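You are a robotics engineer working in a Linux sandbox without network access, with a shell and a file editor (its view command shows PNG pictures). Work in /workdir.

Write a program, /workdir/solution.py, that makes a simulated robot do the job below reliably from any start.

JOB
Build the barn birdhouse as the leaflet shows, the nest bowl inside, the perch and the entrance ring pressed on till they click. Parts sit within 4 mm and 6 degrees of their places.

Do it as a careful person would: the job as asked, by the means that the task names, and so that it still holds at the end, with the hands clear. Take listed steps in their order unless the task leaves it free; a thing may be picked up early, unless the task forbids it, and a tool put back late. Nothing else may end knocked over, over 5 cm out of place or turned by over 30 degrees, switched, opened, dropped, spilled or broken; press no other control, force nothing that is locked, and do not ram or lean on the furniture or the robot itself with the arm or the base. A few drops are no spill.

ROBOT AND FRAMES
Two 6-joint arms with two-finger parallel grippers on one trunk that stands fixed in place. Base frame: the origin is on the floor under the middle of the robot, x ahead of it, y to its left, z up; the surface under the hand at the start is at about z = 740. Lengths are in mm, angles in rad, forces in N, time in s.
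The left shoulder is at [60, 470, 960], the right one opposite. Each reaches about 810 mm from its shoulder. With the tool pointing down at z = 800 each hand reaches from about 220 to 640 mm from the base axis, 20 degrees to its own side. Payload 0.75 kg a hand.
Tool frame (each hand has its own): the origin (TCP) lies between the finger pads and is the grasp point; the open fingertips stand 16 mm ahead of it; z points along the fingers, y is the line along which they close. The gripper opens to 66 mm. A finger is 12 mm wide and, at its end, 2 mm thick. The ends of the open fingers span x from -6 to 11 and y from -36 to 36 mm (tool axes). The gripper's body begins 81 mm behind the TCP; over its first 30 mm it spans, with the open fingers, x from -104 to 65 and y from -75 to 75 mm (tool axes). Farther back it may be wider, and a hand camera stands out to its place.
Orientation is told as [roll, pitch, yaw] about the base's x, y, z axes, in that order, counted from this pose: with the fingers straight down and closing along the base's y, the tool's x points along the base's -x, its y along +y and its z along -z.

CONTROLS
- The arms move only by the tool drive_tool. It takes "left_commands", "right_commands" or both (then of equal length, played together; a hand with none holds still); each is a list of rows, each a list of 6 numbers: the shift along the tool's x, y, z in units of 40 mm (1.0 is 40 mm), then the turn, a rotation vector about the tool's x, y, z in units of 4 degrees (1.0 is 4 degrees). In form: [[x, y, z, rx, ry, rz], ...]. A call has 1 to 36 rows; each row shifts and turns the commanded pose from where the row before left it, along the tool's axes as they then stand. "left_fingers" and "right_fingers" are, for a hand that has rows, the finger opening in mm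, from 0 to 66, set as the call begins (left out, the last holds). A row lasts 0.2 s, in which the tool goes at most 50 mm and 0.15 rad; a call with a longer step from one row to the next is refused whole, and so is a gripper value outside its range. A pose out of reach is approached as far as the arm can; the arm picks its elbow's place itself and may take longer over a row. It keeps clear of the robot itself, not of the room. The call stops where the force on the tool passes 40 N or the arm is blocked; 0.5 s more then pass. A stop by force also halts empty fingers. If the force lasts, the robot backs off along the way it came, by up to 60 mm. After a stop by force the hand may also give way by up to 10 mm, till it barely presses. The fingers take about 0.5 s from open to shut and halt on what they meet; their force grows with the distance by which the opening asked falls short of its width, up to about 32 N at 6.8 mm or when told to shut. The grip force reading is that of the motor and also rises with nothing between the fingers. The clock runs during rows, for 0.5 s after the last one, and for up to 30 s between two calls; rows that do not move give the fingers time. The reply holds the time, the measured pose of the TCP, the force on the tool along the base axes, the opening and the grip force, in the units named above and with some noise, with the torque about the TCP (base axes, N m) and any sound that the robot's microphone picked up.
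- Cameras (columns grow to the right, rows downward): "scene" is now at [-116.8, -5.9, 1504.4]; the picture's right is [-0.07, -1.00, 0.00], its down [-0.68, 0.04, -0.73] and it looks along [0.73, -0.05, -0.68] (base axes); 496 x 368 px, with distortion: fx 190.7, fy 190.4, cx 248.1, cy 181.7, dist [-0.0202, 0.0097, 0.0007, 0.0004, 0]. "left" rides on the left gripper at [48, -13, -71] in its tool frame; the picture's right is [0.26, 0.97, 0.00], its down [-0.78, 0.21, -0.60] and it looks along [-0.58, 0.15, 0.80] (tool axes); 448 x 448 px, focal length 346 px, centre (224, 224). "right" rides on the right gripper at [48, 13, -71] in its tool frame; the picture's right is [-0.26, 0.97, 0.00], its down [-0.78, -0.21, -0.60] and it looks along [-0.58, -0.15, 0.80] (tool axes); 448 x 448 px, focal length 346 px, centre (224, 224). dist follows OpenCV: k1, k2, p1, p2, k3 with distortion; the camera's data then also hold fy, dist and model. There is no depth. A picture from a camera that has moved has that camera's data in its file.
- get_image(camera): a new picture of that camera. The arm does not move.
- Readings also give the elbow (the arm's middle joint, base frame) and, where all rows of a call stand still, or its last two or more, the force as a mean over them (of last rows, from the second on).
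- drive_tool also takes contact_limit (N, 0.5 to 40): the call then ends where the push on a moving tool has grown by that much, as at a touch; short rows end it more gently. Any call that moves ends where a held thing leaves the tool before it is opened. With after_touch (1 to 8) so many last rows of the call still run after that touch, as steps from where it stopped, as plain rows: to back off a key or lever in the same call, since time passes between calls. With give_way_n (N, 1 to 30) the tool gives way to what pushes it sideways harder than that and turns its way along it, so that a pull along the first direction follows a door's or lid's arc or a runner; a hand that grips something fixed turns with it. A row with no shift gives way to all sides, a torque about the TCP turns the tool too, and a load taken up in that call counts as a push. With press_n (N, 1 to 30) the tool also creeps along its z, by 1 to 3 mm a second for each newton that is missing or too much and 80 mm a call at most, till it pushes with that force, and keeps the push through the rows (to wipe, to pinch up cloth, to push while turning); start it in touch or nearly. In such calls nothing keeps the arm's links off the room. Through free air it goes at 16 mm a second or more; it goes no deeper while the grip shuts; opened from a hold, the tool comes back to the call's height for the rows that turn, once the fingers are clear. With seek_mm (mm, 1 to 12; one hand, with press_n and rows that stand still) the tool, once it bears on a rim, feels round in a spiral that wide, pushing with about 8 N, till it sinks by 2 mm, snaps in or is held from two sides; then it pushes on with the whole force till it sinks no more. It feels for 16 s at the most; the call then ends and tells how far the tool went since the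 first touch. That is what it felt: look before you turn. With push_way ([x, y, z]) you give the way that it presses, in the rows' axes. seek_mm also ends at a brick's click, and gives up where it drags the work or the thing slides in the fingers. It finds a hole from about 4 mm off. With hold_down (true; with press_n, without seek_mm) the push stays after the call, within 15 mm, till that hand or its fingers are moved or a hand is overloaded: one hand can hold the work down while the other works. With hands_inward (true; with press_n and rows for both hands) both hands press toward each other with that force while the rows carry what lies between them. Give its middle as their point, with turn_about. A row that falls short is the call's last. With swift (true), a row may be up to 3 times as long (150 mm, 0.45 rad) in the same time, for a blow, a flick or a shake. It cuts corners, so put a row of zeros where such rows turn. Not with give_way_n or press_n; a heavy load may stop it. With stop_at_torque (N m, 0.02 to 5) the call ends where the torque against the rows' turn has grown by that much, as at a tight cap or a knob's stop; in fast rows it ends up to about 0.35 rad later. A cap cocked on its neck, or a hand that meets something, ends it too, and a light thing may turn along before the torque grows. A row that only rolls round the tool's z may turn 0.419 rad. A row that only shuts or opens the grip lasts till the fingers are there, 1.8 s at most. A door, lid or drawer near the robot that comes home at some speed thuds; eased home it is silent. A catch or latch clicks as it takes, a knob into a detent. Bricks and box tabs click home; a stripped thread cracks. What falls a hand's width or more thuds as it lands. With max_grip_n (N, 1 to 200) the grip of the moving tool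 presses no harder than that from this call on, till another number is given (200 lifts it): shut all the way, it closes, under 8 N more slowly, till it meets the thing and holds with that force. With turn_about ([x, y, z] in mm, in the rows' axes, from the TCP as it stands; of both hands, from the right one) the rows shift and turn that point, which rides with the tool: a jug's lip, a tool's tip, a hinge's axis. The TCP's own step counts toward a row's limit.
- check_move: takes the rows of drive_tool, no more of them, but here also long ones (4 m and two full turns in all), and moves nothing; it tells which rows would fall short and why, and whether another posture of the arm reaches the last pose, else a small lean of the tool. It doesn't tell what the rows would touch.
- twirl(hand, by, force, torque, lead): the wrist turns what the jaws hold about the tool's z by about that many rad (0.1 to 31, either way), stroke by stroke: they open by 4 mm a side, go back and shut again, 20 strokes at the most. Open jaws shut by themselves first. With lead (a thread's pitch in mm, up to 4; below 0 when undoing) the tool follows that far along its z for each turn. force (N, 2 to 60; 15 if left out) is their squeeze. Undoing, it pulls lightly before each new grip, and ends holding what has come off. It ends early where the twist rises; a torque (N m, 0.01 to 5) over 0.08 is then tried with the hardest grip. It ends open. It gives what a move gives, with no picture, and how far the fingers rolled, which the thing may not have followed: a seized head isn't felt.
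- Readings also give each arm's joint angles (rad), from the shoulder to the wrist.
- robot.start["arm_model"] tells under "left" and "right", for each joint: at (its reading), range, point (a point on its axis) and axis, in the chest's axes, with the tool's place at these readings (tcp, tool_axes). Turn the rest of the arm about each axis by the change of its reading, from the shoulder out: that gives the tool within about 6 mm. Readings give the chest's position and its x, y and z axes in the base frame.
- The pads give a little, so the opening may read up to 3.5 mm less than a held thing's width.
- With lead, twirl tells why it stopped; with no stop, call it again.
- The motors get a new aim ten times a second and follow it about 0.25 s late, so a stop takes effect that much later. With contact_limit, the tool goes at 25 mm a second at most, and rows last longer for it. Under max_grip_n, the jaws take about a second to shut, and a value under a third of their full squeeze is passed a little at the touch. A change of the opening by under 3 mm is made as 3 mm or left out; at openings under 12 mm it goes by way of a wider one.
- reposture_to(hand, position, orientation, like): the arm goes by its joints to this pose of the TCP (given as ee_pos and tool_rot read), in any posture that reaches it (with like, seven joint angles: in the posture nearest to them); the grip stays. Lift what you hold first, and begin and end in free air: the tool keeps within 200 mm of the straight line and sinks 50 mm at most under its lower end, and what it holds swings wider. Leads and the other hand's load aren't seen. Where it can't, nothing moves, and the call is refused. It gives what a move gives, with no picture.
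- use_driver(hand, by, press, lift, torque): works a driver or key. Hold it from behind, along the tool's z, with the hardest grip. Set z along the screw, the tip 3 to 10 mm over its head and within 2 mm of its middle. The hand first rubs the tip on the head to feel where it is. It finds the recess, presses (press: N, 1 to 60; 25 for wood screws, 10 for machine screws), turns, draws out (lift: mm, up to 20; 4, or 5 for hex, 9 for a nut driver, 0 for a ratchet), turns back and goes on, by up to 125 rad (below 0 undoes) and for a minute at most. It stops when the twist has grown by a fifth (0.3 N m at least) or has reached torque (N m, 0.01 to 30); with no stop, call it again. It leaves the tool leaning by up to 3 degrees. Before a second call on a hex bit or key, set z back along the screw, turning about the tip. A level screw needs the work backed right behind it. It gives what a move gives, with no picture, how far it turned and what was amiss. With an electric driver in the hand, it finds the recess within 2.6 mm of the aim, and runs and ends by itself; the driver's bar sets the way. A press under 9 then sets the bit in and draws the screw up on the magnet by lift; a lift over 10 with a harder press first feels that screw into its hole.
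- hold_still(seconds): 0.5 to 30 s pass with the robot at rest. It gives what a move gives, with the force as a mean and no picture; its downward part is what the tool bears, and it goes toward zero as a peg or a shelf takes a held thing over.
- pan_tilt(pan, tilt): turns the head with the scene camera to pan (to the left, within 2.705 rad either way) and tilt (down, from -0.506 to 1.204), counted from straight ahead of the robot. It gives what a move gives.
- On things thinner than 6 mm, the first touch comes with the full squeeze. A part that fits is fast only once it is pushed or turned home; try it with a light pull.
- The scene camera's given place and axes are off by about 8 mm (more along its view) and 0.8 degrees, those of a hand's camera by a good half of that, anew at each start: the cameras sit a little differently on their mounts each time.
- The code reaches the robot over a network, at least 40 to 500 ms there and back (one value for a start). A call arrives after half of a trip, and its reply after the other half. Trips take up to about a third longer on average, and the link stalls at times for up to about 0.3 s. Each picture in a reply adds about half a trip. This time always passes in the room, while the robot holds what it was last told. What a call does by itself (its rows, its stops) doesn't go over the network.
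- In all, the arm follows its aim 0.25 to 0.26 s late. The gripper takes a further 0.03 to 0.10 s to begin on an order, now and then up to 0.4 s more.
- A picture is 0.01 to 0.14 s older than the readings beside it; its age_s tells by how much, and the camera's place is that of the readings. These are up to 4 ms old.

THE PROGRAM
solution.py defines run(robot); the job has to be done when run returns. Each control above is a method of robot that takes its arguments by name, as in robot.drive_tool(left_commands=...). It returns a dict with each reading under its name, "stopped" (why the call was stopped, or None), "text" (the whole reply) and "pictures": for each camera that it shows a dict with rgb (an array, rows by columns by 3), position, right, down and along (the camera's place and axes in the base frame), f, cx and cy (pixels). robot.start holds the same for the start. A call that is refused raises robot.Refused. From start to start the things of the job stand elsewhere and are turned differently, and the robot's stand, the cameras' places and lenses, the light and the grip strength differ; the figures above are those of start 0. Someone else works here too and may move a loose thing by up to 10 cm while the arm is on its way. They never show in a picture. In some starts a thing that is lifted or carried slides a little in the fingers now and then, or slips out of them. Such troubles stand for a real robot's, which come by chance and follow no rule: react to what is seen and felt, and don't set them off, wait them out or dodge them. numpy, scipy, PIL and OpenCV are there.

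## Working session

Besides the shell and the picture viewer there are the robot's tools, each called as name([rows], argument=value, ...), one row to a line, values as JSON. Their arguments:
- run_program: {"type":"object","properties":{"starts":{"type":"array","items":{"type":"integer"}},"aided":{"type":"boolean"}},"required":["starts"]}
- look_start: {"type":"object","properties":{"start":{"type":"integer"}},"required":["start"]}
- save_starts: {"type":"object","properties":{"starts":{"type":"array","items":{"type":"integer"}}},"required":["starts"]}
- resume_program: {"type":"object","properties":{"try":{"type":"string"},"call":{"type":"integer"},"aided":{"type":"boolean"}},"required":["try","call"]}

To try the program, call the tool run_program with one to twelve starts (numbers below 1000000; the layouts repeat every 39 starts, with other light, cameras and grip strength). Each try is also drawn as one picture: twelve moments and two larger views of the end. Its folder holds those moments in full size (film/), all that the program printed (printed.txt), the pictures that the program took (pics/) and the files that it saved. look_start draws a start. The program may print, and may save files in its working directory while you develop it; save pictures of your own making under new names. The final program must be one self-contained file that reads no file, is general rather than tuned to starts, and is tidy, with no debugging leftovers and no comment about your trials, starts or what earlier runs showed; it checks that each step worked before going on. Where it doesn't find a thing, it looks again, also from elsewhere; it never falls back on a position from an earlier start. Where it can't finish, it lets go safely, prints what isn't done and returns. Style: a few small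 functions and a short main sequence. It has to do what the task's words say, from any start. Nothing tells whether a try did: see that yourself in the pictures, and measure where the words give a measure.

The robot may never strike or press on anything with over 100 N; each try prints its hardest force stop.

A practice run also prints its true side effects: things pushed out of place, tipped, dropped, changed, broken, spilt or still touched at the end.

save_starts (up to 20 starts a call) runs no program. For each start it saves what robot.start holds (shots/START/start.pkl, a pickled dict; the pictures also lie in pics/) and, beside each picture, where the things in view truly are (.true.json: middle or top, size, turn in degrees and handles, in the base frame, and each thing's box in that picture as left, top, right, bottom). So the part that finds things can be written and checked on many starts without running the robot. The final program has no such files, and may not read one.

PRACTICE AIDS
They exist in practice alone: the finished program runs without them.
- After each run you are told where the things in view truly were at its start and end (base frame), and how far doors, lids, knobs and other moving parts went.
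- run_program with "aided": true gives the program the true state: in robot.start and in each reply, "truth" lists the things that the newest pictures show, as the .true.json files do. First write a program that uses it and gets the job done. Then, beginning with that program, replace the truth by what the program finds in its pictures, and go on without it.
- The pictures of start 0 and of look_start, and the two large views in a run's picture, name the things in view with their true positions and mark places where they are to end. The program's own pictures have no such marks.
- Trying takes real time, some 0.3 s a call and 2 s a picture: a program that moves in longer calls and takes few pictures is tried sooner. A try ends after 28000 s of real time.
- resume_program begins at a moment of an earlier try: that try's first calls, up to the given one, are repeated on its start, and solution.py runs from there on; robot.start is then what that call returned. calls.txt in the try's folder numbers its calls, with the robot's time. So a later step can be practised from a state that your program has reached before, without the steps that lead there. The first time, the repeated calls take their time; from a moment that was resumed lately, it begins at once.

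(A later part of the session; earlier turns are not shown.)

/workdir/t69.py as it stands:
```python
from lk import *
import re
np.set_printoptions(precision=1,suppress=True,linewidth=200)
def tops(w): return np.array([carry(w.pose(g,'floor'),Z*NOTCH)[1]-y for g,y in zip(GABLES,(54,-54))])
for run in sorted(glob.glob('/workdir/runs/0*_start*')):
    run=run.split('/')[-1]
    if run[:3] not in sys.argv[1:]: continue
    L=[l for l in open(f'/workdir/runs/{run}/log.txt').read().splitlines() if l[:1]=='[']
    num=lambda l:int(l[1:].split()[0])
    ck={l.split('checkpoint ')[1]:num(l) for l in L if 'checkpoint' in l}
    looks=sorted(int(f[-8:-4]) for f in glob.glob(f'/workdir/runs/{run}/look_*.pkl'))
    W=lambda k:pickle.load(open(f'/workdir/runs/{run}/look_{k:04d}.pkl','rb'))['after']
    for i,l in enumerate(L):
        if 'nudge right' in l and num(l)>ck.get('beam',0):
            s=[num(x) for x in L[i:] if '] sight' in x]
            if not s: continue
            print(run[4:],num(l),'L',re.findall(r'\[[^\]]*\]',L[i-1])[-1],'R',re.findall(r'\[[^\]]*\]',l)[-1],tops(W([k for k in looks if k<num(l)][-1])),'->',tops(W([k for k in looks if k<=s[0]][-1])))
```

```bash
cd /workdir && cat src/sa_build.py
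```

```text
# ---------------------------------------------------------------- handling the parts

class Handler(Scout):
    """Picks parts up, carries them and puts them down."""

    def __init__(self, robot):
        super().__init__(robot)
        self.places, self.snapped, self.dropped, self.strayed = {}, set(), set(), set()

    def behold(self, hand, name, scale=1):
        self.eyes.take(hand)
        self.world.slacken(name, scale)
        return self.eyes.measure(name)

    def seize(self, name, move):
        """Closes the fingers on a part."""
        world, hand, arm, part = self.world, move.hand, self.arms[move.hand], move.part

        def tool(back):
            return world.pose(name) @ move.grasp @ shift(0, 0, -back)
        world.blocked.append(tool(0))
        arm.travel(backward(hand, tool(BACK_OFF)), part.opening)
        world.blocked.pop()
        for back in (26, 17) if name == "floor" else (20, 0):
            if not self.behold(hand, name, .7):
                raise Lost(name)
            arm.glide(tool(back), 7)
        arm.settle(tool(back), 1)
        if back:
            arm.glide(tool(0), 4)
            log('      entered', to_twist(inv(tool(0)) @ arm.tool()) * [1, 1, 1, 57, 57, 57])
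        if (inv(tool(0)) @ arm.tool())[2, 3] < (-5.5 if back else -3.5) or gap(tool(0), arm.tool())[0] > 7:
            world.blocked.append(tool(0))
            arm.let_go(part.opening)
            raise Trouble(f"the way to the {name} is blocked")
        width = arm.grip(0)
        log('gripped', name, width, to_twist(inv(tool(0)) @ arm.tool()) * [1, 1, 1, 57, 57, 57])
        if abs(width - part.width + 1) > 5:
            world.blocked.append(tool(0))
            arm.let_go(part.opening)
            raise Trouble(f"the fingers missed the {name}")
        self.move, self.source = move, world.pose(name, "board")
        askew = to_twist(shift(-PAD) @ inv(tool(0)) @ arm.tool() @ shift(PAD)) * [1, 0, 1, 0, 1, 0]
        world.put(name, hand, inv(move.grasp @ about(PAD, to_pose(askew))), spread(.8, .8))
        arm.load, arm.unladen = name, arm.sag
        self.eyes.fallen.discard(name)

    def pick(self, name, move):
        world, hand, arm, part = self.world, move.hand, self.arms[move.hand], move.part
        out = (world.pose("floor") @ part.mouth)[:3, 2] if world.parent[name] == "floor" else Z
        self.arms[OTHER[hand]].park()
        self.seize(name, move)
        if name == "floor":
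            arm.sag = arm.sag + LADEN
            arm.follow(skid(world, hand, arm.carried()), free=False)
            log('skid', arm.joints())
        arm.glide(shift(out * part.lift) @ arm.tool(), 5, free=False)
        self.check_hold(hand, name, 2)
        log('in hand', name, world.opening[hand], to_twist(shift(-PAD) @ world.pose(name, hand) @ move.grasp @ shift(PAD)) * [1, 1, 1, 57, 57, 57])

    def pass_on(self, name, placing):
        """Gives the held part to the other hand, in a grasp that suits the ease of placing it."""
        (joints, move), giver, opening = passing(self.world, name, placing), self.arms[self.move.hand], self.move.part.opening
        self.arms[move.hand].park()
        giver.travel(joints)
        self.check_hold(giver.hand, name, 2)
        self.seize(name, move)
        self.source = RACKED.get(name, shift(-100, 200 * np.sign(SHOULDER[move.hand][1]), 0))
        giver.let_go(opening)
        giver.park()
        self.check_hold(move.hand, name, 2)

    def check_hold(self, hand, name, scale=1):
        """Measures the held part. One that was picked up as it lay may be hidden by the fingers."""
        if self.world.opening[hand] < 3 or not self.behold(hand, name, scale) and self.move.part is PARTS[name]:
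            raise Lost(name)

    def check_below(self, name):
        """Looks under the held part for a loose one that has been moved there."""
        world, backdrop = self.world, self.eyes.backdrop(None)
        hull = carry(world.pose(name), HULLS[name])
        for other in sorted({*SMALL} & {*world.parent} - {name, *self.places, *self.strayed}):
            for _, point, _ in self.eyes.blobs(other, backdrop, .4):
                if norm((hull - point)[:, :2], axis=1).min() < 50 and norm(point - world.pose(other)[:3, 3]) < 135:
                    self.strayed.add(other)
                    raise Trouble(f"the {other} lies where the {name} is to stand")

    def let_go(self, hand, name):
        """Opens the fingers and backs off; from a gable, rising clear of the walls."""
        rise = 22 * (name in GABLES) * (1 - abs(self.world.pose(hand)[2, 2]))
        self.arms[hand].let_go(self.move.part.opening - 4 * (name == "floor"), rise)

    def lower(self, hand, name, frame, look=True):
        """Stands the held part at a pose."""
        arm, above = self.arms[hand], 7 + 12 * (name in RACKED)

        def tool(height):
            return shift(0, 0, height) @ frame @ inv(self.world.pose(name, hand))
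        with contextlib.suppress(Trouble):
            self.arms[OTHER[hand]].park()
        arm.travel(backward(hand, tool(PARTS[name].lift)))
        if look:
            self.check_hold(hand, name)
            self.check_below(name)
        arm.glide(tool(above), 7)
        arm.settle(tool(above), 2)
        arm.glide(tool(-5 if name == "floor" else -3), 2, free=False)

    def regrip(self, hand, name):
        """Stands a part that has slid in the fingers where it came from, and takes hold of it anew."""
        world, arm = self.world, self.arms[hand]
        if name in LOOSE:
            return self.set_down(hand, name, world.pose("board") @ self.source)
        self.lower(hand, name, world.pose("board") @ self.source)
        self.check_hold(hand, name, 2)
        tool = world.pose(name) @ self.move.grasp
        arm.grip(PARTS[name].width + 8)
        arm.glide(tool, 3)
        arm.settle(tool, 1.5)
        arm.grip(0)
        world.put(name, hand, inv(self.move.grasp), spread(1.5, 1.5))
        arm.glide(shift(Z * PARTS[name].lift) @ arm.tool(), 5, free=False)
        self.check_hold(hand, name, 2)

    def set_down(self, hand, name, frame):
        world = self.world
        self.lower(hand, name, frame)
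        log('set down', to_twist(inv(frame) @ world.pose(name)) * [1, 1, 1, 57, 57, 57])
        reached = world.pose(name)
        if reached[2, 3] > frame[2, 3] + 8:
            self.arms[hand].glide(shift(0, 0, 30) @ self.arms[hand].tool(), 5)
            raise Trouble(f"something lies where the {name} is to stand")
        yaw = np.degrees(to_twist(reached @ inv(frame))[5])
        self.eyes.rest(name, shift(reached[:2, 3], frame[2, 3]) @ spin(Z, yaw) @ pose(frame[:3, :3]), 2.5, 2.5)
        self.let_go(hand, name)
        if not self.behold(hand, name):
            raise Lost(name)

    def shift_aside(self, name, site):
        """Moves a loose part to where it is better taken. False if there is no such move."""
        move = relay(self.world, name, site)
        if move:
            log('relay', name, move.hand, move.ease, move.stands[0][:3, 3])
            self.pick(name, move)
            self.put_aside(move)
        return bool(move)

    def put_aside(self, move):
        """Sets the held part down at its new stand; after a trouble, at its old one."""
        move.stands.reverse()
        self.set_down(move.hand, self.arms[move.hand].load, move.stands[-1])

    def turn_over(self, name, site):
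        """Gives the held part to the other hand, to be set down with its other face up where both hands reach it."""
        world, hand = self.world, self.move.hand
        stand = max(resting_places(world, name, LOOSE[name][2][0], site, 16),
                    key=lambda frame: ease(world, name, frame).max((1, 2)).min())
        world.put(name, hand, world.pose(name, hand) @ spin(X, 180), spread(.8, .8))
        self.pass_on(name, ease(world, name, stand))
        self.move.stands = [stand @ self.move.turn]

    def behind(self, name):
        """How far behind the board's back edge a part lies."""
        return carry(self.world.pose(name, "board"), HULLS[name])[:, 0].min() - 170

    def rake(self, name, way):
        """Slides a part along a way with a fingertip on its top: on the near end if it lies behind the board."""
        frame, (low, high) = self.world.pose(name), SHAPES[name].boxes[0]
        hand, axis = self.nearer(frame[:3, 3]), np.abs(frame[2, :3]).argmax()
        arm, top = self.arms[hand], carry(frame, HULLS[name][HULLS[name][:, axis] == (high if frame[2, axis] > 0 else low)[axis]])
        if self.behind(name) > 25:
            top = top[norm(top - top[norm(top - SHOULDER[hand], axis=1).argmin()], axis=1) < 32]
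        touch = inv(frame) @ touching(self.world, hand, name, top.mean(0), -Z, way=way)
        arm.travel(backward(hand, self.world.pose(name) @ touch @ shift(0, 0, -BACK_OFF - 15)), 30)
        if not self.behold(hand, name):
            raise Lost(name)
        touch = self.world.pose(name) @ touch
        arm.glide(shift(Z * 8) @ touch, 7, 0)
        arm.settle(shift(Z * 8) @ touch, 2)
        stroke = [*np.linspace(Z * 4, -Z * 12, 5), *np.linspace(-Z * 12, way - Z * 12, 14)]
        arm.follow(backward(hand, [shift(step) @ touch for step in stroke]), free=False)
        log('raked', way, (arm.tool() - touch)[:3, 3])
        with contextlib.suppress(Trouble):
            arm.glide(shift(Z * 40) @ arm.tool(), 7)
        self.refind(name)

    def drag(self, hand, grasp, way):
        """Slides the board over the table by one of its racks."""
        world, arm = self.world, self.arms[hand]

        def tool(back):
            return world.pose("board") @ grasp @ shift(0, 0, -back)
        self.arms[OTHER[hand]].park()
        arm.travel(backward(hand, tool(BACK_OFF)), RACK_OPENING)
        self.eyes.take(hand)
        self.eyes.measure_all(world.known())
        arm.glide(tool(0), 7)
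        arm.settle(tool(0), 1.5)
        if abs(arm.grip(0) - 24) < 4:
            point = carry(arm.tool(), PAD)
            with contextlib.suppress(Trouble):
                arm.haul(way)
            self.follow_board(point, (carry(arm.tool(), PAD) - point) * [1, 1, 0])
        arm.let_go(RACK_OPENING)
        self.locate_board(hand)

    def follow_board(self, point, moved):
        """Notes that a point of the board has moved; pulled off its middle, the board turns as well."""
        board = self.world.pose("board")
        lever = (point - board[:3, 3]) * [1, 1, 0]
        yaw = np.degrees(np.cross(lever, moved)[2] / (lever @ lever + 230 ** 2))
        log('board moved', moved, yaw)
        move = adjoint(inv(board) @ shift(point))
        cover = move @ spread((3, 3, .2), (.1, .1, 2)) @ move.T
        self.world.put("board", None, shift(moved) @ about(point, spin(Z, yaw)) @ board, cover)

    def locate_board(self, hand):
        """Measures the board anew by the house and by what else stands on it."""
        point = self.world.pose("floor")[:3, 3]
        for slant in (1, .3, 2):
            wish = unit(unit((point - SHOULDER[hand]) * [1, 1, 0]) * slant - Z)
            if self.watch(hand, point, 280, wish, ignore=SHAPES) and (self.eyes.measure("floor") or self.eyes.spot("floor")):
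                self.eyes.measure_all(self.world.known())
                return log('board', to_twist(self.world.pose('board')) * [1, 1, 1, 57, 57, 57])
        raise Trouble("the floor is not to be seen")

    def splay(self):
        """How much farther apart the gables' tops are than their feet."""
        return np.subtract(*[carry(self.world.pose(name, "floor"), Z * NOTCH)[1] for name in GABLES]) - 108

    def square_up(self):
        """Leans the gables, which the beam's friction keeps splayed, against the walls: by a fingertip or a held panel's end."""
        world, touches = self.world, {}

        def tool(hand, depth):
            touch, inward = touches[hand]
            return world.pose("floor") @ shift(inward * depth) @ touch
        self.park()
        for hand, name, inward in zip(HANDS, GABLES, (-Y, Y)):
            arm = self.arms[hand]
            if arm.load:
                below_beam = shift(-inward * 134 - Z * 15) @ PARTS[arm.load].place @ shift(0, 0, -13)
                touch = below_beam @ self.move.turn @ world.pose(hand, arm.load)
            else:
                touch = touching(world, hand, name, Z * 96 - X * 38 - inward * 58, inward, world.pose("floor"))
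            touches[hand] = touch, inward
            arm.travel(backward(hand, tool(hand, -40)), 0)
            self.eyes.take(hand)
            self.eyes.measure_all(["floor", name])
            arm.glide(tool(hand, -9), 8)
            arm.settle(tool(hand, -9), 1)
        for hand, arm in self.arms.items():
            arm.follow(backward(hand, [tool(hand, depth) for depth in np.linspace(-8, 2, 8)]), free=False)
            log('nudge', hand, to_twist(inv(world.pose('floor', None)) @ arm.tool() @ inv(touches[hand][0]))[:3], (world.pose(hand, 'floor') - touches[hand][0])[:3, 3])
        for hand, arm in self.arms.items():
            arm.glide(tool(hand, -40), 8)
        for name in [*GABLES, "beam"]:
            world.put(name, "floor", self.places[name], world.slack(name) * 2)

    def clinch(self, name, hand, fitting=None):
        """Squeezes the perch or the ring home, with one finger behind the gable. True at its snap."""
        arm, (opening, width), grasp = self.arms[hand], PINCHES[name][2:], pinching(self.world, name, hand)
        clear, reached, heard = (148 - grasp[2, 3]) / -grasp[2, 2], opening, ""

        def tool(back):
            return self.world.pose("floor") @ grasp @ shift(0, 0, -back)
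        arm.travel(backward(hand, tool(clear)), opening)
        if not self.behold(hand, "floor") | self.eyes.measure("front gable"):
            raise Lost("floor")
        with contextlib.suppress(Trouble):
            arm.glide(tool(3), 7)
            arm.settle(tool(3), 1.2)
            arm.glide(tool(0), 1.5, free=False)
            if norm((inv(tool(0)) @ arm.tool())[:3, 3] * [1, .6, .7]) < 4:
                reached, heard = arm.grip(width - 12), arm.heard
                log('clinch', hand, grasp[:3, 2], reached, heard, arm.reply[hand + '_gripper_force'], to_twist(inv(tool(0)) @ arm.tool()) * [1, 1, 1, 57, 57, 57])
            if fitting and abs(reached - width) < 3 and not SNAP.search(heard):
                heard = fitting.rock(tool(0)[:3, 2])
        if SNAP.search(heard):
            self.snapped.add(name)
        else:
            self.world.blocked.append(tool(0))
        arm.grip(opening)
        arm.glide(tool(clear), 8)
        self.world.slacken("floor", 2)
        if reached < width - 5 and name not in self.snapped:
            raise Lost(name)
        return name in self.snapped


SNAP = re.compile("snap|click")
PECKS = [(0, 0), (0, 0), (0, .6), (0, -.6), (.6, 0), (-.6, 0), (0, 1.2), (0, -1.2)]
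# For parts that go in by one edge first: the sides that edge may be on, and stations (mm to that side, mm up, tilt).
INTO_SLOT = [(-2, 2, 10), (-2, -3, 10), (2, -3.5, 10), (2, -4, 0), (.6, -7, 0)]
< truncated lines 296-416 >
...m, 1.8), .5)
                self.slide([shift(aim, z) for z in np.linspace(1, -3.5, 6)], short=True)
            for radius in (1.3, 2.3)[:attempt // 3 if self.name in (*GABLES, *ROOF, "perch") else attempt + 1]:
                if self.sunk() < 1.4:
                    self.slide(self.circling(radius, -3.5))
            if self.sunk() >= 1.4:
                return
            self.arm.glide(self.tool(shift(0, 0, 6)), 3)
            if "panel" in self.name and attempt and self.builder.splay() > 1.9:
                break
        raise Trouble(f"the {self.name} does not go in")

    def seat(self):
        """Slides the part home, or as far as it goes before its snap."""
        depth = self.part.depth - 2 * (self.name in PINCHES)
        for radius, beyond in ((0, 1), (1, 2), (1.8, 4), (2.5, 6)):
            if self.sunk() > depth - (2.4 if self.name in ROOF else radius * .9 if self.name == "perch" else 1.6):
                return
            zs = np.linspace(min(self.reached()[2, 3], -3.5), -depth - beyond, 8)
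            self.slide([shift(0, 0, z) for z in zs] + (self.circling(radius, zs[-1]) if radius else []))
            if self.sunk() < .5:
                break
        if self.sunk() < depth / 2:
            raise Trouble(f"the {self.name} sticks")

    def rock(self, way):
        """Presses in the rim that lies along a way, while the other hand squeezes the near one. Gives what is heard."""
        far, self.arm.heard = unit(way @ self.mouth()[:3, :3] * [1, 1, 0]), ""
        for push, tilt in ((3, 2), (5, 3), (0, 0)):
            if tilt == 0 or not SNAP.search(self.arm.heard):
                motion = shift(0, 0, -self.part.depth - push) @ about(-24 * far, spin(np.cross(Z, far), tilt))
                self.arm.glide(self.tool(motion), 3, free=False)
                log('rock', push, tilt, self.arm.heard, self.world.opening, to_twist(self.reached()) * [1, 1, 1, 57, 57, 57])
        return self.arm.heard

    def straighten(self):
        """Draws a leaning roof back over the floor's middle by the part that sits on it."""
        for gain in (1, 1.5, 2):
            lean = (self.world.pose(self.name, "floor") - self.place)[1, 3]
            log('lean', round(lean, 1), [round((self.world.pose(g, 'floor') @ shift(0, 0, 125))[1, 3], 1) for g in GABLES])
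            if abs(lean) < 1.5:
                return
            self.slide([shift(0, -lean * gain * share, -self.part.depth) for share in (.3, .6, 1)])

    def release(self):
        """Lets go of the part; of the loosely seated perch, before the arm eases off."""
        offset = to_twist(inv(self.place) @ self.world.pose(self.name, "floor"))
        self.world.put(self.name, "floor", self.place, spread(1.5, 1.5), offset * .7)
        self.builder.places[self.name] = self.place
        if self.name == "perch":
            self.arm.follow([self.arm.aim] * 2, self.part.opening, free=False)
        self.builder.let_go(self.hand, self.name)
        self.sight()


class Builder(Handler):
    """Works through the leaflet, taking up each part from the state that it is in."""

    def site(self):
        """Where the floor is, or is to go: near enough for both arms, the path toward the right one."""
        if "floor" in self.places:
            return self.world.pose("floor")
        board = self.world.pose("board")
        return shift(carry(board, (-98, 12 - board[1, 3], 26)))

    def in_the_way(self, name):
        world, site = self.world, self.site()
        plot = inv([site @ shift(0, -10, 0)]), np.array([[80, 90, 100]])
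        near = distances(carry(world.pose(name), HULLS[name]), plot).min()
        return near < 12 or near < 60 and mounting(world, name, site).ease < 2

    def misplaced(self, name):
        if name == "floor" or name in self.snapped:
            return False
        part, frame = PARTS[name], self.world.pose(name, "floor")
        middle = shift(SHAPES[name].boxes[0].mean(0))
        mm, degrees = min([gap(frame @ like @ middle, part.place @ middle) for like in part.alike], key=lambda miss: miss[1])
        if len(part.alike) > 4:
            degrees = np.degrees(np.arccos(np.clip(frame[:3, 2] @ part.place[:3, 2], -1, 1)))
        log('off', name, round(mm, 1), round(degrees, 1))
        return (mm > 4.7 or degrees > 8) if name in PINCHES else (mm > 3.2 or degrees > 5)

    def at_the_brink(self, name):
        return carry(self.world.pose(name, "board"), HULLS[name])[:, 0].min() < -168

    def clear_of(self, hinders):
        """Moves one loose part that hinders aside. True if none does."""
        for name in SMALL:
            if name in self.world.parent and name not in self.places and hinders(name):
                if not self.shift_aside(name, self.site()):
                    way = sliding(self.world, name) if name in TOPPLED else None
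                    if way is None:
                        raise Trouble(f"the {name} is in the way")
                    self.rake(name, way)
                return False
        return True

    def racks(self, side):
        """The empty racks on one side of the board, or else all of them."""
        names = [name for name in RACKED if RACKED[name][1, 3] * side > 0]
        return [name for name in names if name in self.places] or names

    def drawn(self, side):
        """How far one side of the board has come from where it was."""
        return carry(self.world.pose("board"), Y * side * 220) - carry(self.world.home, Y * side * 220)

    def draw_nearer(self, name, mm):
        """Works toward drawing the board nearer on a part's side. False if it can come no nearer."""
        side = np.sign(self.world.pose(name, "board")[1, 3])
        helps = (self.world.parent[name] == "board" or -5 < self.behind(name) < 55) and norm(self.drawn(side)) < 70
        hold = helps and handle(self.world, self.racks(side), -X * mm)
        if hold and self.clear_of(self.at_the_brink):
            self.drag(*hold, -X * mm)
        return bool(hold)

    def fetch(self, name):
        """Picks a part up, or first moves it or the board to where it is better taken."""
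        toppled = name in TOPPLED and self.world.pose(name)[2, 2] < .9 or name in self.eyes.fallen & {*LEANT}
        if name in ("perch", "hat") and name not in self.oriented and not toppled:
            self.orient_hat() if name == "hat" else self.orient_perch()
            self.oriented.add(name)
        move = mounting(self.world, name, self.site())
        log('plan', name, move.hand, round(move.ease, 1), 'z', move.grasp[:3, 2])
        if name in LOOSE and move.ease < min(move.best, 1) and self.shift_aside(name, self.site()):
            return
        if toppled and move.ease <= 1:
            move = raising(self.world, name)
            log('raising', name, move.hand, round(move.ease, 1), 'z', (self.world.pose(name) @ move.grasp)[:3, 2])
            lying = name == "beam" or name in RACKED and abs(self.world.pose(name)[2, 1]) > .85
            if move.ease < 0 and lying and (way := sliding(self.world, name)) is not None:
                return self.rake(name, way)
        if move.ease < (-.5 if name in LOOSE else 1.5) and self.draw_nearer(name, 50 if move.ease < -10 else 28):
            return
        if move.ease < 1 and self.behind(name) > 25:
            return self.rake(name, -X * min(self.behind(name) - 2, 70))
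        if move.ease < -1.5:
            raise Trouble(f"the {name} is out of reach")
        self.pick(name, move)

    def return_board(self):
        """Pushes the board back if it was drawn far."""
        for _ in range(4):
            side = max((1, -1), key=lambda side: norm(self.drawn(side)))
            way = -self.drawn(side) * [1, 1, 0]
            hold = norm(way) > 36 and handle(self.world, self.racks(side), way)
            if not hold:
                break
            self.drag(*hold, way)
        if norm(self.drawn(0)) > 45:
            raise Trouble("the board is not back in its place")

    def fit(self, name):
        if name == "floor":
            self.set_down(self.move.hand, name, self.site())
            self.places[name] = EYE
            return
        if "panel" in name and self.splay() > 1.6:
            self.square_up()
        fitting = self.f = Fitting(self, name)
        fitting.approach()
        if fitting.hampered():
            fitting.arm.glide(fitting.tool(shift(0, 0, 24)), 4)
            return self.regrip(fitting.hand, name)
        try:
            fitting.enter()
            fitting.seat()
            if name == "ring" and not any(self.clinch(name, OTHER[fitting.hand], fitting) for _ in range(2)):
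                raise Trouble("the ring did not click")
        except Trouble:
            fitting.arm.glide(fitting.tool(shift(0, 0, 24)), 4)
            raise
        if name in ROOF:
            fitting.straighten()
        fitting.release()
        log('splay', name == "beam" and self.splay())
        if name == "beam" and self.splay() > 1.3:
            self.square_up()

    def advance(self, name):
        """Takes the next step with a part. True once it is in place."""
        world = self.world
        if any(arm.load for arm in self.arms.values()) and self.move.stands:
            self.put_aside(self.move)
            self.take_stock(self.move.stands[0][:3, 3])
        elif name not in world.parent:
            raise Lost(name)
        elif world.parent[name] in HANDS and self.move.part is PARTS[name]:
            self.fit(name)
        elif world.parent[name] in HANDS:
            self.pass_on(name, ease_at_place(world, name, self.site()))
        elif name not in self.places:
            if name != "floor" or self.clear_of(self.in_the_way):
                self.fetch(name)
        elif self.misplaced(name):
            del self.places[name]
        elif name in PINCHES and name not in self.snapped:
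            self.arms["left"].park()
            if not self.clinch(name, "right"):
                raise Trouble(f"the {name} did not click")
            world.put(name, "floor", self.places[name], spread(1, 1))
        else:
            return True
        return False

    def refind(self, name):
        """Looks for a lost part: in the fingers, where it last was, and then all over the board."""
        world, holder = self.world, self.world.parent.get(name)
        if holder in HANDS:
            if world.opening[holder] > 3 and self.regard(OTHER[holder], name):
                return
            with contextlib.suppress(Trouble):
                if world.opening[holder] > 3:
                    self.lower(holder, name, world.pose("board") @ self.source, look=False)
            with contextlib.suppress(Trouble):
                self.let_go(holder, name)
        if holder in (*HANDS, "floor") or name not in world.parent:
            self.eyes.fallen.add(name)
            self.dropped.add(name)
        if name == "floor":
            hand = self.nearer(world.pose(name)[:3, 3])
            with contextlib.suppress(Trouble):
                return self.locate_board(hand)
            self.overview([name])
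            return self.locate_board(hand)
        last = [world.pose(name)[:3, 3]] if name in world.parent else []
        world.forget(name)
        self.oriented.discard(name)
        place = self.places.pop(name, PARTS[name].place)
        if last and norm(last[0] - (self.site() @ place)[:3, 3]) < 40 and self.inspect(name, "floor", place):
            self.places[name] = place
        else:
            if "panel" in name and all(norm(point[:2] - self.site()[:2, 3]) < 140 for point in last):
                self.search_roof(name)
            self.sweep([name], [np.r_[point[:2], BOARD + 15] for point in last])
            if name in RACKED and name in world.parent and not self.regard(self.nearer(world.pose(name)[:3, 3]), name):
                world.forget(name)

    def take_stock(self, point):
        """Makes sure of the loose parts round a point."""
        for name in SMALL:
            if name not in [*self.places, *self.missing(SMALL)] and norm(self.world.pose(name)[:3, 3] - point) < 200:
                if not self.close_up(name, -Z):
                    self.refind(name)
        self.sweep(SMALL, [point])

    def recover(self, name, trouble, afresh):
        """Finds what is lost, or starts afresh with a held part that makes no headway: a fallen ring may be the wrong way round."""
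        if isinstance(trouble, Lost):
            self.refind(trouble.name)
        elif afresh and self.world.parent.get(name) in HANDS and self.move.part is PARTS[name]:
            self.oriented.discard(name)
            if name == "ring" and name in self.dropped and not self.move.stands:
                return self.turn_over(name, self.site())
            self.regrip(self.move.hand, name)
            if name in LOOSE:
                self.take_stock(self.site()[:3, 3])
        elif afresh and not any(arm.load for arm in self.arms.values()):
            self.park()

    def mount(self, name):
        troubles = 0
        for _ in range(40):
            try:
                if self.advance(name):
                    return
            except Trouble as trouble:
                print(f"{name}: {trouble}")
                log('TROUBLE', trouble)
                troubles += 1
                if troubles > 7:
                    raise
                with contextlib.suppress(Trouble):
                    self.recover(name, trouble, troubles % 2 == 0)
        raise Trouble(f"the {name} does not get to its place")

    def review(self):
        """Looks the house over from both sides. Gives the parts, but for those it hides, that are not seen in place."""
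        seen = {"floor", "bowl", "far wall"}
        for hand in HANDS:
            self.arms[OTHER[hand]].park()
            point = carry(self.world.pose("floor"), (0, 0, 110))
            if self.watch(hand, point, 260, unit(point - SHOULDER[hand]), ignore=self.places):
                for name in self.places:
                    self.world.slacken(name)
                seen |= {name for name in self.places if name != "bowl" and self.eyes.measure(name, far=name not in seen)}
        log('review', seen)
        return [name for name in PARTS if name not in seen or self.misplaced(name)]

    def retire(self):
        """Puts back what a hand still holds, and the board, and takes both hands away."""
        regardless = contextlib.suppress(Trouble, self.robot.Refused)
        for hand, arm in self.arms.items():
            with regardless:
                if arm.load:
                    arm.glide(shift(0, 0, 30) @ arm.tool())
                    self.set_down(hand, arm.load, self.world.pose("board") @ self.source)
            with regardless:
                if arm.load:
                    self.let_go(hand, arm.load)
        with regardless:
            if self.world.home is not None:
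                self.return_board()
        for arm in self.arms.values():
            with regardless:
                arm.park()
```

```bash
cd /workdir && cat src/sb_main.py; cat lg.sh ev.sh
```

```text
def run(robot):
    builder = Builder(robot)
    try:
        builder.survey()
        for name in PARTS:
            builder.mount(name)
        builder.return_board()
        undone = builder.review()
    except (Trouble, robot.Refused) as trouble:
        print("Stopped:", trouble)
        undone = [name for name in PARTS if name not in (builder.snapped if name in PINCHES else builder.places)]
    builder.retire()
    print("Not in place: " + ", ".join(undone) if undone else "The birdhouse is built.")
#!/bin/bash
# lg.sh run from to : log without rack measurements
awk -v a=${2:-0} -v b=${3:-99999} '{ if (match($0,/^\[[0-9]+/)) n=substr($0,2,RLENGTH-1)+0; if (n>=a && n<=b) print }' /workdir/runs/$1/log.txt | cut -c1-${W:-200} | grep -v "${X:-zzzz}" | sed -e 's/  */ /g'
#!/bin/bash
# ev.sh run from to: events only
X='\] \+[lrs] \|settle\|sight\|hover\|slide\|in hand\|checkpoint\|^ \|^Trace' ./lg.sh $1 ${2:-0} ${3:-9999} | cut -c1-${C:-120}
```

```bash
cd /workdir && sed -n 290,420p src/sa_build.py
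```

```text
SNAP = re.compile("snap|click")
PECKS = [(0, 0), (0, 0), (0, .6), (0, -.6), (.6, 0), (-.6, 0), (0, 1.2), (0, -1.2)]
# For parts that go in by one edge first: the sides that edge may be on, and stations (mm to that side, mm up, tilt).
INTO_SLOT = [(-2, 2, 10), (-2, -3, 10), (2, -3.5, 10), (2, -4, 0), (.6, -7, 0)]
HOOKS = {"flower gable": ([Y], INTO_SLOT), "front gable": ([-Y], INTO_SLOT),
         "beam": ([X, -X], [(-3, 2, 18), (-3, -4, 18), (1.8, -4, 18), (1.8, -4, 0), (.6, -7, 0)]),
         "ring": ([Y], [(2, 1, 8), (2, -2.5, 8), (-1.5, -3, 8), (-1.2, -4, 2), (-.5, -5.5, 1)])}


class Fitting:
    """Brings a held part to its place. Motions are told in the mouth's frame, from where the part begins to enter."""

    def __init__(self, builder, name):
        self.builder, self.world, self.name, self.part = builder, builder.world, name, PARTS[name]
        self.hand, self.place = builder.move.hand, self.part.place @ builder.move.turn
        self.arm, self.cameras, self.hosts = builder.arms[self.hand], [self.hand], HOSTS.get(name, ["floor"])
        self.tip = inv(self.place) @ self.part.mouth @ shift(0, 0, -self.part.depth)
        self.hold = self.world.pose(name, self.hand) @ self.tip
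        self.weights = np.r_[1, 1, .3, np.maximum(self.part.half[::-1] * .5, 12), max(self.part.half.max() * .8, 12)]

    def mouth(self):
        """The mouth's pose, as the parts that form it really stand."""
        frames = [self.world.pose(host) @ inv(self.builder.places[host]) for host in self.hosts]
        if len(frames) == 1:
            return frames[0] @ self.part.mouth
        ends = [carry(frame, self.part.mouth[:3, 3] + Y * y) for frame, y in zip(frames, (54, -54))]
        return pose((self.world.pose("floor") @ self.part.mouth)[:3, :3], np.mean(ends, 0))

    def tool(self, motion):
        return self.mouth() @ motion @ inv(self.hold)

    def reached(self):
        return inv(self.mouth()) @ self.world.pose(self.name) @ self.tip

    def sunk(self):
        """How deep the part is in, at its highest corner."""
        corners = carry(self.reached(), level(rect(*self.part.half * 1.6), 0))
        depth = -corners[:, 2].max()
        return 0 if norm(corners.mean(0)[:2]) > max(3, depth * .6) else depth

    def report(self, tag):
        log(tag, to_twist(self.reached()) * [1, 1, 1, 57, 57, 57], round(self.sunk(), 1))

    def sight(self):
        """Measures the part and the house with the cameras that are on them."""
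        world, eyes, seen, beside = self.world, self.builder.eyes, set(), set()
        bearing = list(dict.fromkeys(["floor", *self.hosts]))
        others = [name for name in self.builder.places if name not in [*bearing, self.name, "bowl"]]
        for name in [*bearing, *others, self.name]:
            world.slacken(name, .6 if name == "floor" else 1)
        for hand in self.cameras:
            eyes.take(hand)
            seen |= {name for name in bearing if eyes.measure(name, far=name not in seen)}
            beside |= set(eyes.measure_all(others))
            seen |= {name for name in [self.name] if eyes.measure(name, far=name not in seen)}
        self.report('sight')
        if self.name not in seen:
            raise Lost(self.name)
        if not seen & set(bearing) and len(beside) < 2:
            raise Lost("floor")

    def hover(self, motion, within):
        self.hold = self.world.pose(self.name, self.hand) @ self.tip
        self.arm.glide(self.tool(shift(0, 0, 4) @ motion), 4)
        self.arm.settle(self.tool(motion), within, self.hold, self.weights)
        self.report('hover')

    def slide(self, motions, short=False):
        tools = np.array([self.tool(motion) for motion in motions])
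        self.arm.follow(self.arm.supple(tools, self.hold, self.weights, .08, short), free=False)
        self.report('slide')
        self.sight()

    def approach(self):
        other, point = OTHER[self.hand], carry(self.mouth(), (0, 0, 14))
        aside = np.sign(self.part.mouth[1, 3]) * (self.name in GABLES)
        self.arm.travel(backward(self.hand, self.tool(shift(0, aside * 14, 24))))
        wish = unit(unit((point - SHOULDER[other]) * [1, 1, 0]) - Z * .5) * .6
        if "panel" in self.name:
            wish = wish * .6 - self.mouth()[:3, 2] * .7
        if self.name in PINCHES:
            wish = self.world.pose("floor")[:3, :3] @ (X - Z * .4)
        if self.builder.post(other, point, 200, wish, ignore=[self.name]):
            self.cameras.insert(0, other)
        self.sight()
        self.hover(shift(0, aside * 2, 6), 1.6)

    def hampered(self):
        """Whether the part has slid so far in the fingers that the hand can't bring it home."""
        slid = norm(carry(inv(self.builder.move.grasp) @ self.world.pose(self.hand, self.name), PAD) - PAD)
        joints = backward(self.hand, self.tool(shift(0, 0, -self.part.depth)))
        clear = Room(self.world, self.hand, [self.name]).clearance(joints, self.part.width)[0]
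        log('hampered?', round(slid, 1), round(clear, 1), round(leeway(joints), 2))
        return slid > 16 or slid > 4 and (clear < -1 or leeway(joints) < -.05)

    def circling(self, radius, z):
        """A rubbing motion. On the roof it keeps across the ridge, as the gables would tilt along it."""
        angles, twist = np.linspace(0, 4 * np.pi, 20), radius / max(self.part.half.max(), 25)
        sizes = np.minimum(angles / np.pi, 1) * np.minimum(4 - angles / np.pi, 1)
        return [shift(radius * size * np.cos(angle), radius * size * np.sin(angle) * (self.name not in ROOF), z)
                @ spin(Z, np.degrees(twist * size * np.sin(angle * 1.5)) * .7) for angle, size in zip(angles, sizes)]

    def hook(self):
        """Tilts one edge into the mouth, draws it against the rim and swings the part on. False if there is no room."""
        (sides, stations), options = HOOKS[self.name], []
        rows = np.vstack([np.linspace(first, second, 4, False) for first, second in zip(stations, stations[1:])])
        room = Room(self.world, self.hand, SHAPES)
        for side in sides:
            edge = side * (self.part.half @ np.abs(side[:2]))
            motions = [shift(side * mm + Z * z) @ about(edge, spin(np.cross(Z, side), tilt)) for mm, z, tilt in rows]
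            joints = backward(self.hand, [self.tool(motion) for motion in motions])
            options.append((min(leeway(joints).min() * 100 + 4, room.clearance(joints, 20).min() - 6), side[0], motions))
        value, _, motions = max(options)
        log('hook', [round(option[0], 1) for option in options])
        if value > 0:
            self.hover(motions[0], .8)
            self.slide(motions[1:])
        return value > 0

    def enter(self):
        """Gets the part's end into its mouth: by hooking it, by straight tries a little apart, and by feeling round."""
        for attempt, aim in enumerate(PECKS):
            self.sight()
            if not (self.name in HOOKS and (attempt % 2 == 0 or self.name == "ring") and self.hook()):
                self.hover(shift(aim, 1.8), .5)
                self.slide([shift(aim, z) for z in np.linspace(1, -3.5, 6)], short=True)
            for radius in (1.3, 2.3)[:attempt // 3 if self.name in (*GABLES, *ROOF, "perch") else attempt + 1]:
                if self.sunk() < 1.4:
                    self.slide(self.circling(radius, -3.5))
```

```bash
cd /workdir && grep -n "panel" runs/063_start462/log.txt | grep -v "\] \+[lrs] " | head -40; python t69.py 063; grep -n review runs/063_start46*/log.txt
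```

```text
762:[420 827s] plan first panel right 1.4 z [-0.87  0.   -0.5 ]
775:[438 860s] plan first panel right 1.2 z [-0.87  0.   -0.5 ]
798:[453 893s] plan first panel right 1.2 z [-0.87  0.   -0.5 ]
821:[467 923s] plan first panel right 1.5 z [-0.64  0.   -0.77]
827:[476 939s] gripped first panel 6.8 [ 0.01  0.25 -0.57 -0.15 -0.07  0.12]
829:[478 942s] in hand first panel 6.8 [-1.17 -0.58  3.06 -0.22  0.03 -0.33]
907:    if 'panel' in name and name not in done and s.splay()<=1.6: s.square_up()
start448 501 L [-1.48 -2.23 -0.47] R [ 2.34 -3.69 -2.4 ] [0.8 0. ] -> [0.5 0.8]
start448 558 L [-0.12 -1.32 -0.93] R [ 0.67 -2.52 -1.47] [0.5 0.5] -> [0.4 0.2]
start448 619 L [-0.21 -1.61 -0.95] R [ 2.16 -0.65 -1.15] [ 1.  -0.6] -> [-0.  -0.8]
start459 466 L [ 0.75  0.03 -1.83] R [ 0.81  0.48 -0.71] [-0.4  0. ] -> [0.5 0.7]
start459 533 L [ 1.49 -0.97 -0.13] R [-0.12 -0.87 -1.34] [ 0.2 -0.5] -> [0.  1.1]
start460 495 L [ 0.79 -1.11 -0.57] R [ 0.95 -0.17 -0.33] [-0.1  0. ] -> [0.9 0.3]
start460 548 L [-0.06 -0.16 -1.29] R [ 0.16 -0.05 -0.24] [ 0.8 -0.2] -> [ 0.4 -0.2]
start461 572 L [-0.38 -2.6  -0.81] R [ 2.21 -1.17 -0.32] [0.2 0.2] -> [0.1 0.2]
start461 637 L [-1.07 -1.75 -1.73] R [-2.18  0.95 -1.48] [-0.2 -0.3] -> [-0.4  0.7]
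start463 452 L [-0.47 -1.04 -1.38] R [ 0.37  1.52 -1.1 ] [ 0.9 -0.3] -> [2.  0.9]
start463 518 L [ 0.18 -1.35  0.3 ] R [-0.36  0.05 -0.36] [0.5 0.1] -> [-0.  -0.1]
start464 486 L [-0.3  -1.76 -1.12] R [-0.01  1.2  -1.34] [ 0.  -0.7] -> [-0.2 -0. ]
start464 538 L [-0.2  -1.44 -0.65] R [-0.32  0.07 -1.22] [ 0.1 -0.3] -> [-0.4  0.4]
start465 539 L [-1.27 -1.86 -0.25] R [ 1.05 -0.4  -1.12] [ 0.2 -0.2] -> [-0.   0.2]
start465 587 L [-0.61 -1.37 -0.34] R [ 1.14 -1.68 -1.07] [-0.2  0. ] -> [-0.   0.2]
start466 444 L [-0.84 -1.25 -1.35] R [-0.26  1.3  -0.37] [0.7 0.3] -> [0.3 0.4]
start466 488 L [-0.87 -1.72 -0.75] R [-0.33  0.88 -0.6 ] [0.8 0.3] -> [-0.5  0.4]
start467 605 L [-0.12 -1.52 -2.03] R [ 0.67  0.22 -1.12] [1.7 0. ] -> [0.  0.6]
start467 655 L [ 0.72 -1.95 -0.87] R [-0.1  -0.52 -0.66] [ 0.3 -0.2] -> [-0.   0.6]
start468 470 L [ 1.39 -1.92 -1.  ] R [ 2.6  -1.61  0.77] [ 0.2 -0.5] -> [0.3 0. ]
start468 532 L [ 1.36 -0.73 -1.7 ] R [0.91 0.69 0.14] [0.3 0.3] -> [-0.6 -0.1]
start469 435 L [-0.04 -1.52 -0.07] R [ 1.53 -1.15  0.35] [ 0.5 -0.7] -> [0.3 0.3]
start469 497 L [-0.02 -1.11 -0.12] R [-0.28 -0.8  -0.94] [ 0.4 -0.2] -> [0.  0.6]
runs/063_start460/log.txt:1463:[679 1393s] review {'perch', 'front gable', 'floor', 'vane', 'first panel', 'beam', 'second panel', 'hat', 'cupola', 'ring', 'flower gable', 'far wall', 'near wall', 'bowl'}
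runs/063_start461/log.txt:1831:[845 1698s] review {'flower gable', 'cupola', 'vane', 'bowl', 'beam', 'ring', 'first panel', 'front gable', 'second panel', 'floor', 'near wall', 'far wall', 'hat'}
runs/063_start463/log.txt:1670:[692 1433s] review {'vane', 'floor', 'flower gable', 'perch', 'front gable', 'beam', 'bowl', 'far wall', 'near wall', 'ring', 'cupola', 'second panel', 'hat', 'first panel'}
runs/063_start464/log.txt:1624:[714 1650s] review {'front gable', 'first panel', 'far wall', 'beam', 'second panel', 'vane', 'floor', 'flower gable', 'bowl', 'ring', 'hat', 'perch', 'near wall', 'cupola'}
runs/063_start465/log.txt:1753:[779 1592s] review {'flower gable', 'hat', 'first panel', 'cupola', 'near wall', 'floor', 'front gable', 'bowl', 'perch', 'ring', 'beam', 'vane', 'far wall', 'second panel'}
runs/063_start466/log.txt:1429:[631 1252s] review {'far wall', 'beam', 'front gable', 'vane', 'near wall', 'perch', 'cupola', 'first panel', 'hat', 'floor', 'second panel', 'ring', 'flower gable', 'bowl'}
runs/063_start467/log.txt:1812:[802 1701s] review {'second panel', 'bowl', 'flower gable', 'ring', 'vane', 'cupola', 'beam', 'perch', 'far wall', 'front gable', 'first panel', 'hat', 'floor', 'near wall'}
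runs/063_start468/log.txt:1784:[753 1551s] review {'second panel', 'front gable', 'flower gable', 'vane', 'hat', 'perch', 'beam', 'near wall', 'ring', 'bowl', 'first panel', 'floor', 'cupola', 'far wall'}
runs/063_start469/log.txt:1524:[650 1410s] review {'front gable', 'floor', 'hat', 'vane', 'second panel', 'perch', 'first panel', 'far wall', 'flower gable', 'bowl', 'cupola', 'near wall', 'ring', 'beam'}
```

```bash
cd /workdir && sed -n 755,925p runs/063_start462/log.txt | grep -v "\] \+[lrs] " | cut -c1-170 | head -90
```

```text
[420 827s] sight [  0.2    0.65 -11.94  -0.04  -0.54   0.31] 11.9
[420 827s] splay 0.8462463420400894
[420 827s] off beam 1.4 0.6
[420 827s] == checkpoint beam
[420 827s] plan first panel right 1.4 z [-0.87  0.   -0.5 ]
[420 827s] handle (np.float64(13.333333333333334), 133, 'right')
[420 827s] relay hat left 11.881847691446742 [312.3  380.47 746.42]
[427 845s]       settle 1 [-0.75  0.15  0.48  0.11  0.03 -0.08] 0.7
[428 846s] gripped hat 25.5 [-0.59 -0.32 -0.51  0.14 -0.05 -0.03]
[430 848s] in hand hat 25.5 [ 1.41 -0.13  0.01 -0.96 -1.63 -0.2 ]
[434 855s]       settle 1 [-0.05  1.03  1.02  0.27 -0.06  0.3 ] -1.1
[435 857s] set down [ 0.01 -1.14 -0.39 -0.04 -0.06 -0.07]
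[438 860s] plan first panel right 1.2 z [-0.87  0.   -0.5 ]
[438 860s] handle (np.float64(13.333333333333334), 133, 'right')
[443 874s]       settle 1 [ 2.45  1.82 -0.16  0.31  0.01  0.02] 1.5
[444 875s]       settle 1 [ 1.38  2.12 -1.07  0.24  0.06  0.19] 1.8
[445 877s]       settle 1 [ 0.62  0.79 -0.13  0.3   0.12 -0.1 ] 1.9
[446 878s]       haul [-28.   0.   0.] [0. 0. 0.] [-0.2, 0.2, 1.0]
[447 880s]       haul [-19.5    1.26  -0.23] [-16.   0.   0.] [16.5, 7.6, -5.4]
[448 882s]       haul [-5.28  1.97 -0.36] [-31.97   1.03  -0.19] [15.8, 6.9, -3.5]
[449 884s]       haul [-2.34  1.93 -0.2 ] [-37.24   3.    -0.55] [19.2, 4.6, -3.8]
[449 884s] board moved [-25.37  -1.87   0.  ] -3.0784030537141143
[453 893s] board [432.4   26.81 744.81   0.26   0.25  -2.59]
[453 893s] plan first panel right 1.2 z [-0.87  0.   -0.5 ]
[453 893s] handle (np.float64(13.333333333333334), 37, 'right')
[457 904s]       settle 1 [ 2.27 -1.    1.37 -0.25 -0.23 -0.26] -1.9
[458 906s]       settle 1 [-0.06  1.67 -1.15  0.11 -0.23  0.26] -0.8
[459 908s]       settle 1 [-0.32  0.67 -0.68 -0.12 -0.18 -0.24] -1.6
[460 909s]       haul [-28.   0.   0.] [0. 0. 0.] [-1.4, 0.2, 0.5]
[461 911s]       haul [-19.47   1.86  -0.01] [-16.   0.   0.] [18.0, 5.7, -3.6]
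[462 912s]       haul [-5.91  3.62 -0.07] [-31.93   1.52  -0.01] [17.7, 2.8, -2.5]
[463 914s]       haul [-1.9   3.89 -0.42] [-37.84   5.14  -0.08] [18.4, -0.2, -3.2]
[463 914s] board moved [-25.81  -3.85   0.  ] -3.2207455984956717
[467 923s] board [416.31  24.02 745.     0.26   0.3   -4.8 ]
[467 923s] plan first panel right 1.5 z [-0.64  0.   -0.77]
[473 935s]       settle 1 [ 0.9   0.98 -0.34 -0.02  0.08  0.22] -3.1
[474 936s]       settle 1 [ 0.59  1.26 -1.12 -0.06  0.18 -0.2 ] -2.2
[475 938s]       settle 1 [ 0.02 -0.29  0.55 -0.26  0.08  0.  ] -3.0
[476 939s] gripped first panel 6.8 [ 0.01  0.25 -0.57 -0.15 -0.07  0.12]
[478 942s] in hand first panel 6.8 [-1.17 -0.58  3.06 -0.22  0.03 -0.33]
[479 948s] touching 12.0
[483 956s]       settle 1 [-0.3   0.96 -0.79  0.26 -0.68 -0.4 ] 10.2
[484 958s]       settle 1 [-0.26  0.43  0.26  0.04 -0.81  0.16] 9.2
[484 958s] TROUBLE the right arm does not reach that far
[485 962s] touching 12.0
[489 970s]       settle 1 [-0.38  1.91 -0.31  0.29 -0.31 -0.09] 5.3
[490 972s]       settle 1 [ 0.67  1.55  0.07  0.26 -0.5  -0.26] 3.4
[491 974s]       settle 1 [ 0.6   0.25 -0.58  0.   -0.46  0.07] 4.7
[491 974s] TROUBLE the right arm does not reach that far
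[496 988s]       settle 1 [ 2.54 -0.49 -0.07  0.43 -0.41  0.05] 3.2
[497 989s]       settle 1 [ 0.48  0.58 -0.69  0.33 -0.2  -0.08] 3.3
[502 997s]       settle 1 [ 0.69 -0.83  0.58 -0.11  0.13  0.1 ] -2.1
[506 1007s] touching 12.0
[510 1015s]       settle 1 [ 2.17  2.4  -0.61  0.16 -0.84 -0.6 ] 4.3
[511 1017s]       settle 1 [ 0.39  0.52 -0.17  0.1  -0.49  0.24] 4.7
[511 1017s] TROUBLE the right arm does not reach that far
[512 1021s] touching 12.0
[516 1029s]       settle 1 [ 1.43  1.24 -0.15  0.01 -0.67 -0.33] 3.6
[517 1031s]       settle 1 [ 0.28  0.87 -0.55  0.21 -0.38 -0.07] 4.6
[517 1031s] TROUBLE the right arm does not reach that far
[522 1045s]       settle 1 [ 1.42  0.87 -1.36  0.39 -0.32  0.04] 3.8
[527 1052s]       settle 1 [ 1.29  0.69 -0.77  0.17 -0.08 -0.08] -0.0
[531 1063s] touching 12.0
[535 1070s]       settle 1 [-0.12  0.11  0.82  0.13 -0.56  0.04] 4.8
[535 1070s] TROUBLE the right arm does not reach that far
[536 1075s] touching 12.0
[540 1083s]       settle 1 [-0.43  0.53  0.15  0.05 -0.29 -0.34] 4.2
[540 1083s] TROUBLE the right arm does not reach that far
[545 1097s]       settle 1 [ 1.93  1.11 -1.16  0.51 -0.11  0.47] 2.0
[546 1098s]       settle 1 [ 1.19 -0.06  0.67  0.29 -0.28  0.21] 0.7
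[551 1106s]       settle 1 [ 1.1   1.37 -0.61  0.46 -0.33  0.21] 2.3
[552 1108s]       settle 1 [ 1.4   0.95 -0.48  0.38 -0.33  0.13] 1.7
[553 1109s]       settle 1 [ 0.68  0.35 -1.48  0.11  0.07 -0.16] 1.9
[557 1120s] touching 12.0
[561 1128s]       settle 1 [ 0.36  0.97 -0.57  0.04 -0.38 -0.13] 4.5
[562 1129s]       settle 1 [ 1.1   0.62 -0.84  0.13 -0.46 -0.2 ] 3.8
[563 1131s]       settle 1 [ 0.11  0.05  0.17  0.03 -0.46 -0.04] 4.4
[563 1131s] TROUBLE the right arm does not reach that far
[564 1135s] touching 12.0
[568 1143s]       settle 1 [-0.71  0.26  0.05 -0.14  0.15 -0.11] 0.4
[568 1143s] TROUBLE the right arm does not reach that far
[568 1143s] Traceback (most recent call last):
  File "/workdir/devrun.py", line 85, in whole
    b.mount(name); checkpoint(b,name)
    ~~~~~~~^^^^^^
  File "/workdir/bird.py", line 2458, in mount
    if self.advance(name):
       ~~~~~~~~~~~~^^^^^^
  File "/workdir/bird.py", line 2382, in advance
    self.fit(name)
```

```bash
cd /workdir && sed -n 1595,1645p runs/063_start464/log.txt | cut -c1-170; echo; sed -n 1800,1850p runs/063_start461/log.txt | cut -c1-170 | grep -i "perch\|review"
```

```text
[708 1627s] splay False
[708 1627s] off vane 1.2 0.9
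[708 1627s] == checkpoint vane
[711 1639s]     l floor: ok q0.84 f0.65 n89 s1.0 d1.0/0.3
[711 1639s]     l far wall: NO q0.00 f0.00 n0 s0.0 d0.0/0.0
[711 1639s]     l near wall: ok q0.51 f0.55 n336 s1.7 d0.4/1.1
[711 1639s]     l flower gable: ok q0.62 f0.79 n324 s2.3 d0.9/0.8
[711 1639s]     l front gable: ok q0.34 f0.48 n171 s1.4 d0.6/0.3
[711 1639s]     l perch: NO q0.00 f0.00 n0 s0.0 d0.0/0.0
[711 1639s]     l ring: NO q0.00 f0.00 n0 s0.0 d0.0/0.0
[711 1639s]     l beam: ok q0.41 f0.34 n160 s0.7 d0.3/0.2
[711 1639s]     l first panel: ok q0.69 f0.59 n52 s1.6 d7.7/3.7 x2
[711 1639s]     l second panel: ok q0.71 f0.82 n192 s1.5 d0.9/0.1
[711 1639s]     l cupola: ok q0.59 f0.45 n107 s1.8 d1.0/0.8
[711 1639s]     l hat: ok q0.66 f0.64 n168 s1.4 d0.2/0.8
[711 1639s]     l vane: ok q0.49 f0.40 n143 s1.2 d0.5/0.4
[714 1650s]     r floor: ok q0.30 f0.28 n78 s1.6 d1.1/0.3
[714 1650s]     r far wall: NO q0.05 f0.03 n49 s1.6 d0.6/2.5
[714 1650s]     r near wall: ok q0.60 f0.68 n353 s2.0 d0.6/0.8
[714 1650s]     r flower gable: ok q0.47 f0.54 n180 s2.1 d0.7/0.9
[714 1650s]     r front gable: ok q0.38 f0.67 n248 s0.8 d0.2/0.4
[714 1650s]     r perch: ok q0.55 f0.67 n66 s1.3 d0.7/0.4
[714 1650s]     r ring: ok q0.46 f0.40 n204 s1.6 d1.3/0.4
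[714 1650s]     r beam: ok q0.59 f0.61 n183 s2.2 d0.4/1.5
[714 1650s]     r first panel: ok q0.57 f0.51 n69 s2.0 d1.5/1.0
[714 1650s]     r second panel: ok q0.72 f0.75 n192 s0.9 d0.8/0.3
[714 1650s]     r cupola: ok q0.73 f0.72 n110 s2.2 d2.1/0.6
[714 1650s]     r hat: ok q0.77 f0.81 n168 s0.8 d0.3/0.5
[714 1650s]     r vane: ok q0.53 f0.53 n142 s2.1 d0.7/1.2
[714 1650s] review {'front gable', 'first panel', 'far wall', 'beam', 'second panel', 'vane', 'floor', 'flower gable', 'bowl', 'ring', 'hat', 'perch', 'near wall', 'cupol
[714 1650s] off bowl 0.9 0.4
[714 1650s] off far wall 0.0 0.0
[714 1650s] off near wall 0.4 0.3
[714 1650s] off flower gable 0.6 1.0
[714 1650s] off front gable 0.2 0.2
[714 1650s] off beam 0.8 0.8
[714 1650s] off first panel 5.0 2.5
[714 1650s] off second panel 1.2 0.3
[714 1650s] off cupola 1.1 0.9
[714 1650s] off hat 0.6 0.6
[714 1650s] off vane 1.4 1.3

[842 1686s]     l perch: NO q0.00 f0.00 n0 s0.0 d0.0/0.0
[845 1698s]     r perch: NO q0.36 f0.06 n12 s0.8 d1.0/0.2
[845 1698s] review {'flower gable', 'cupola', 'vane', 'bowl', 'beam', 'ring', 'first panel', 'front gable', 'second panel', 'floor', 'near wall', 'far wall', 'hat'}
```

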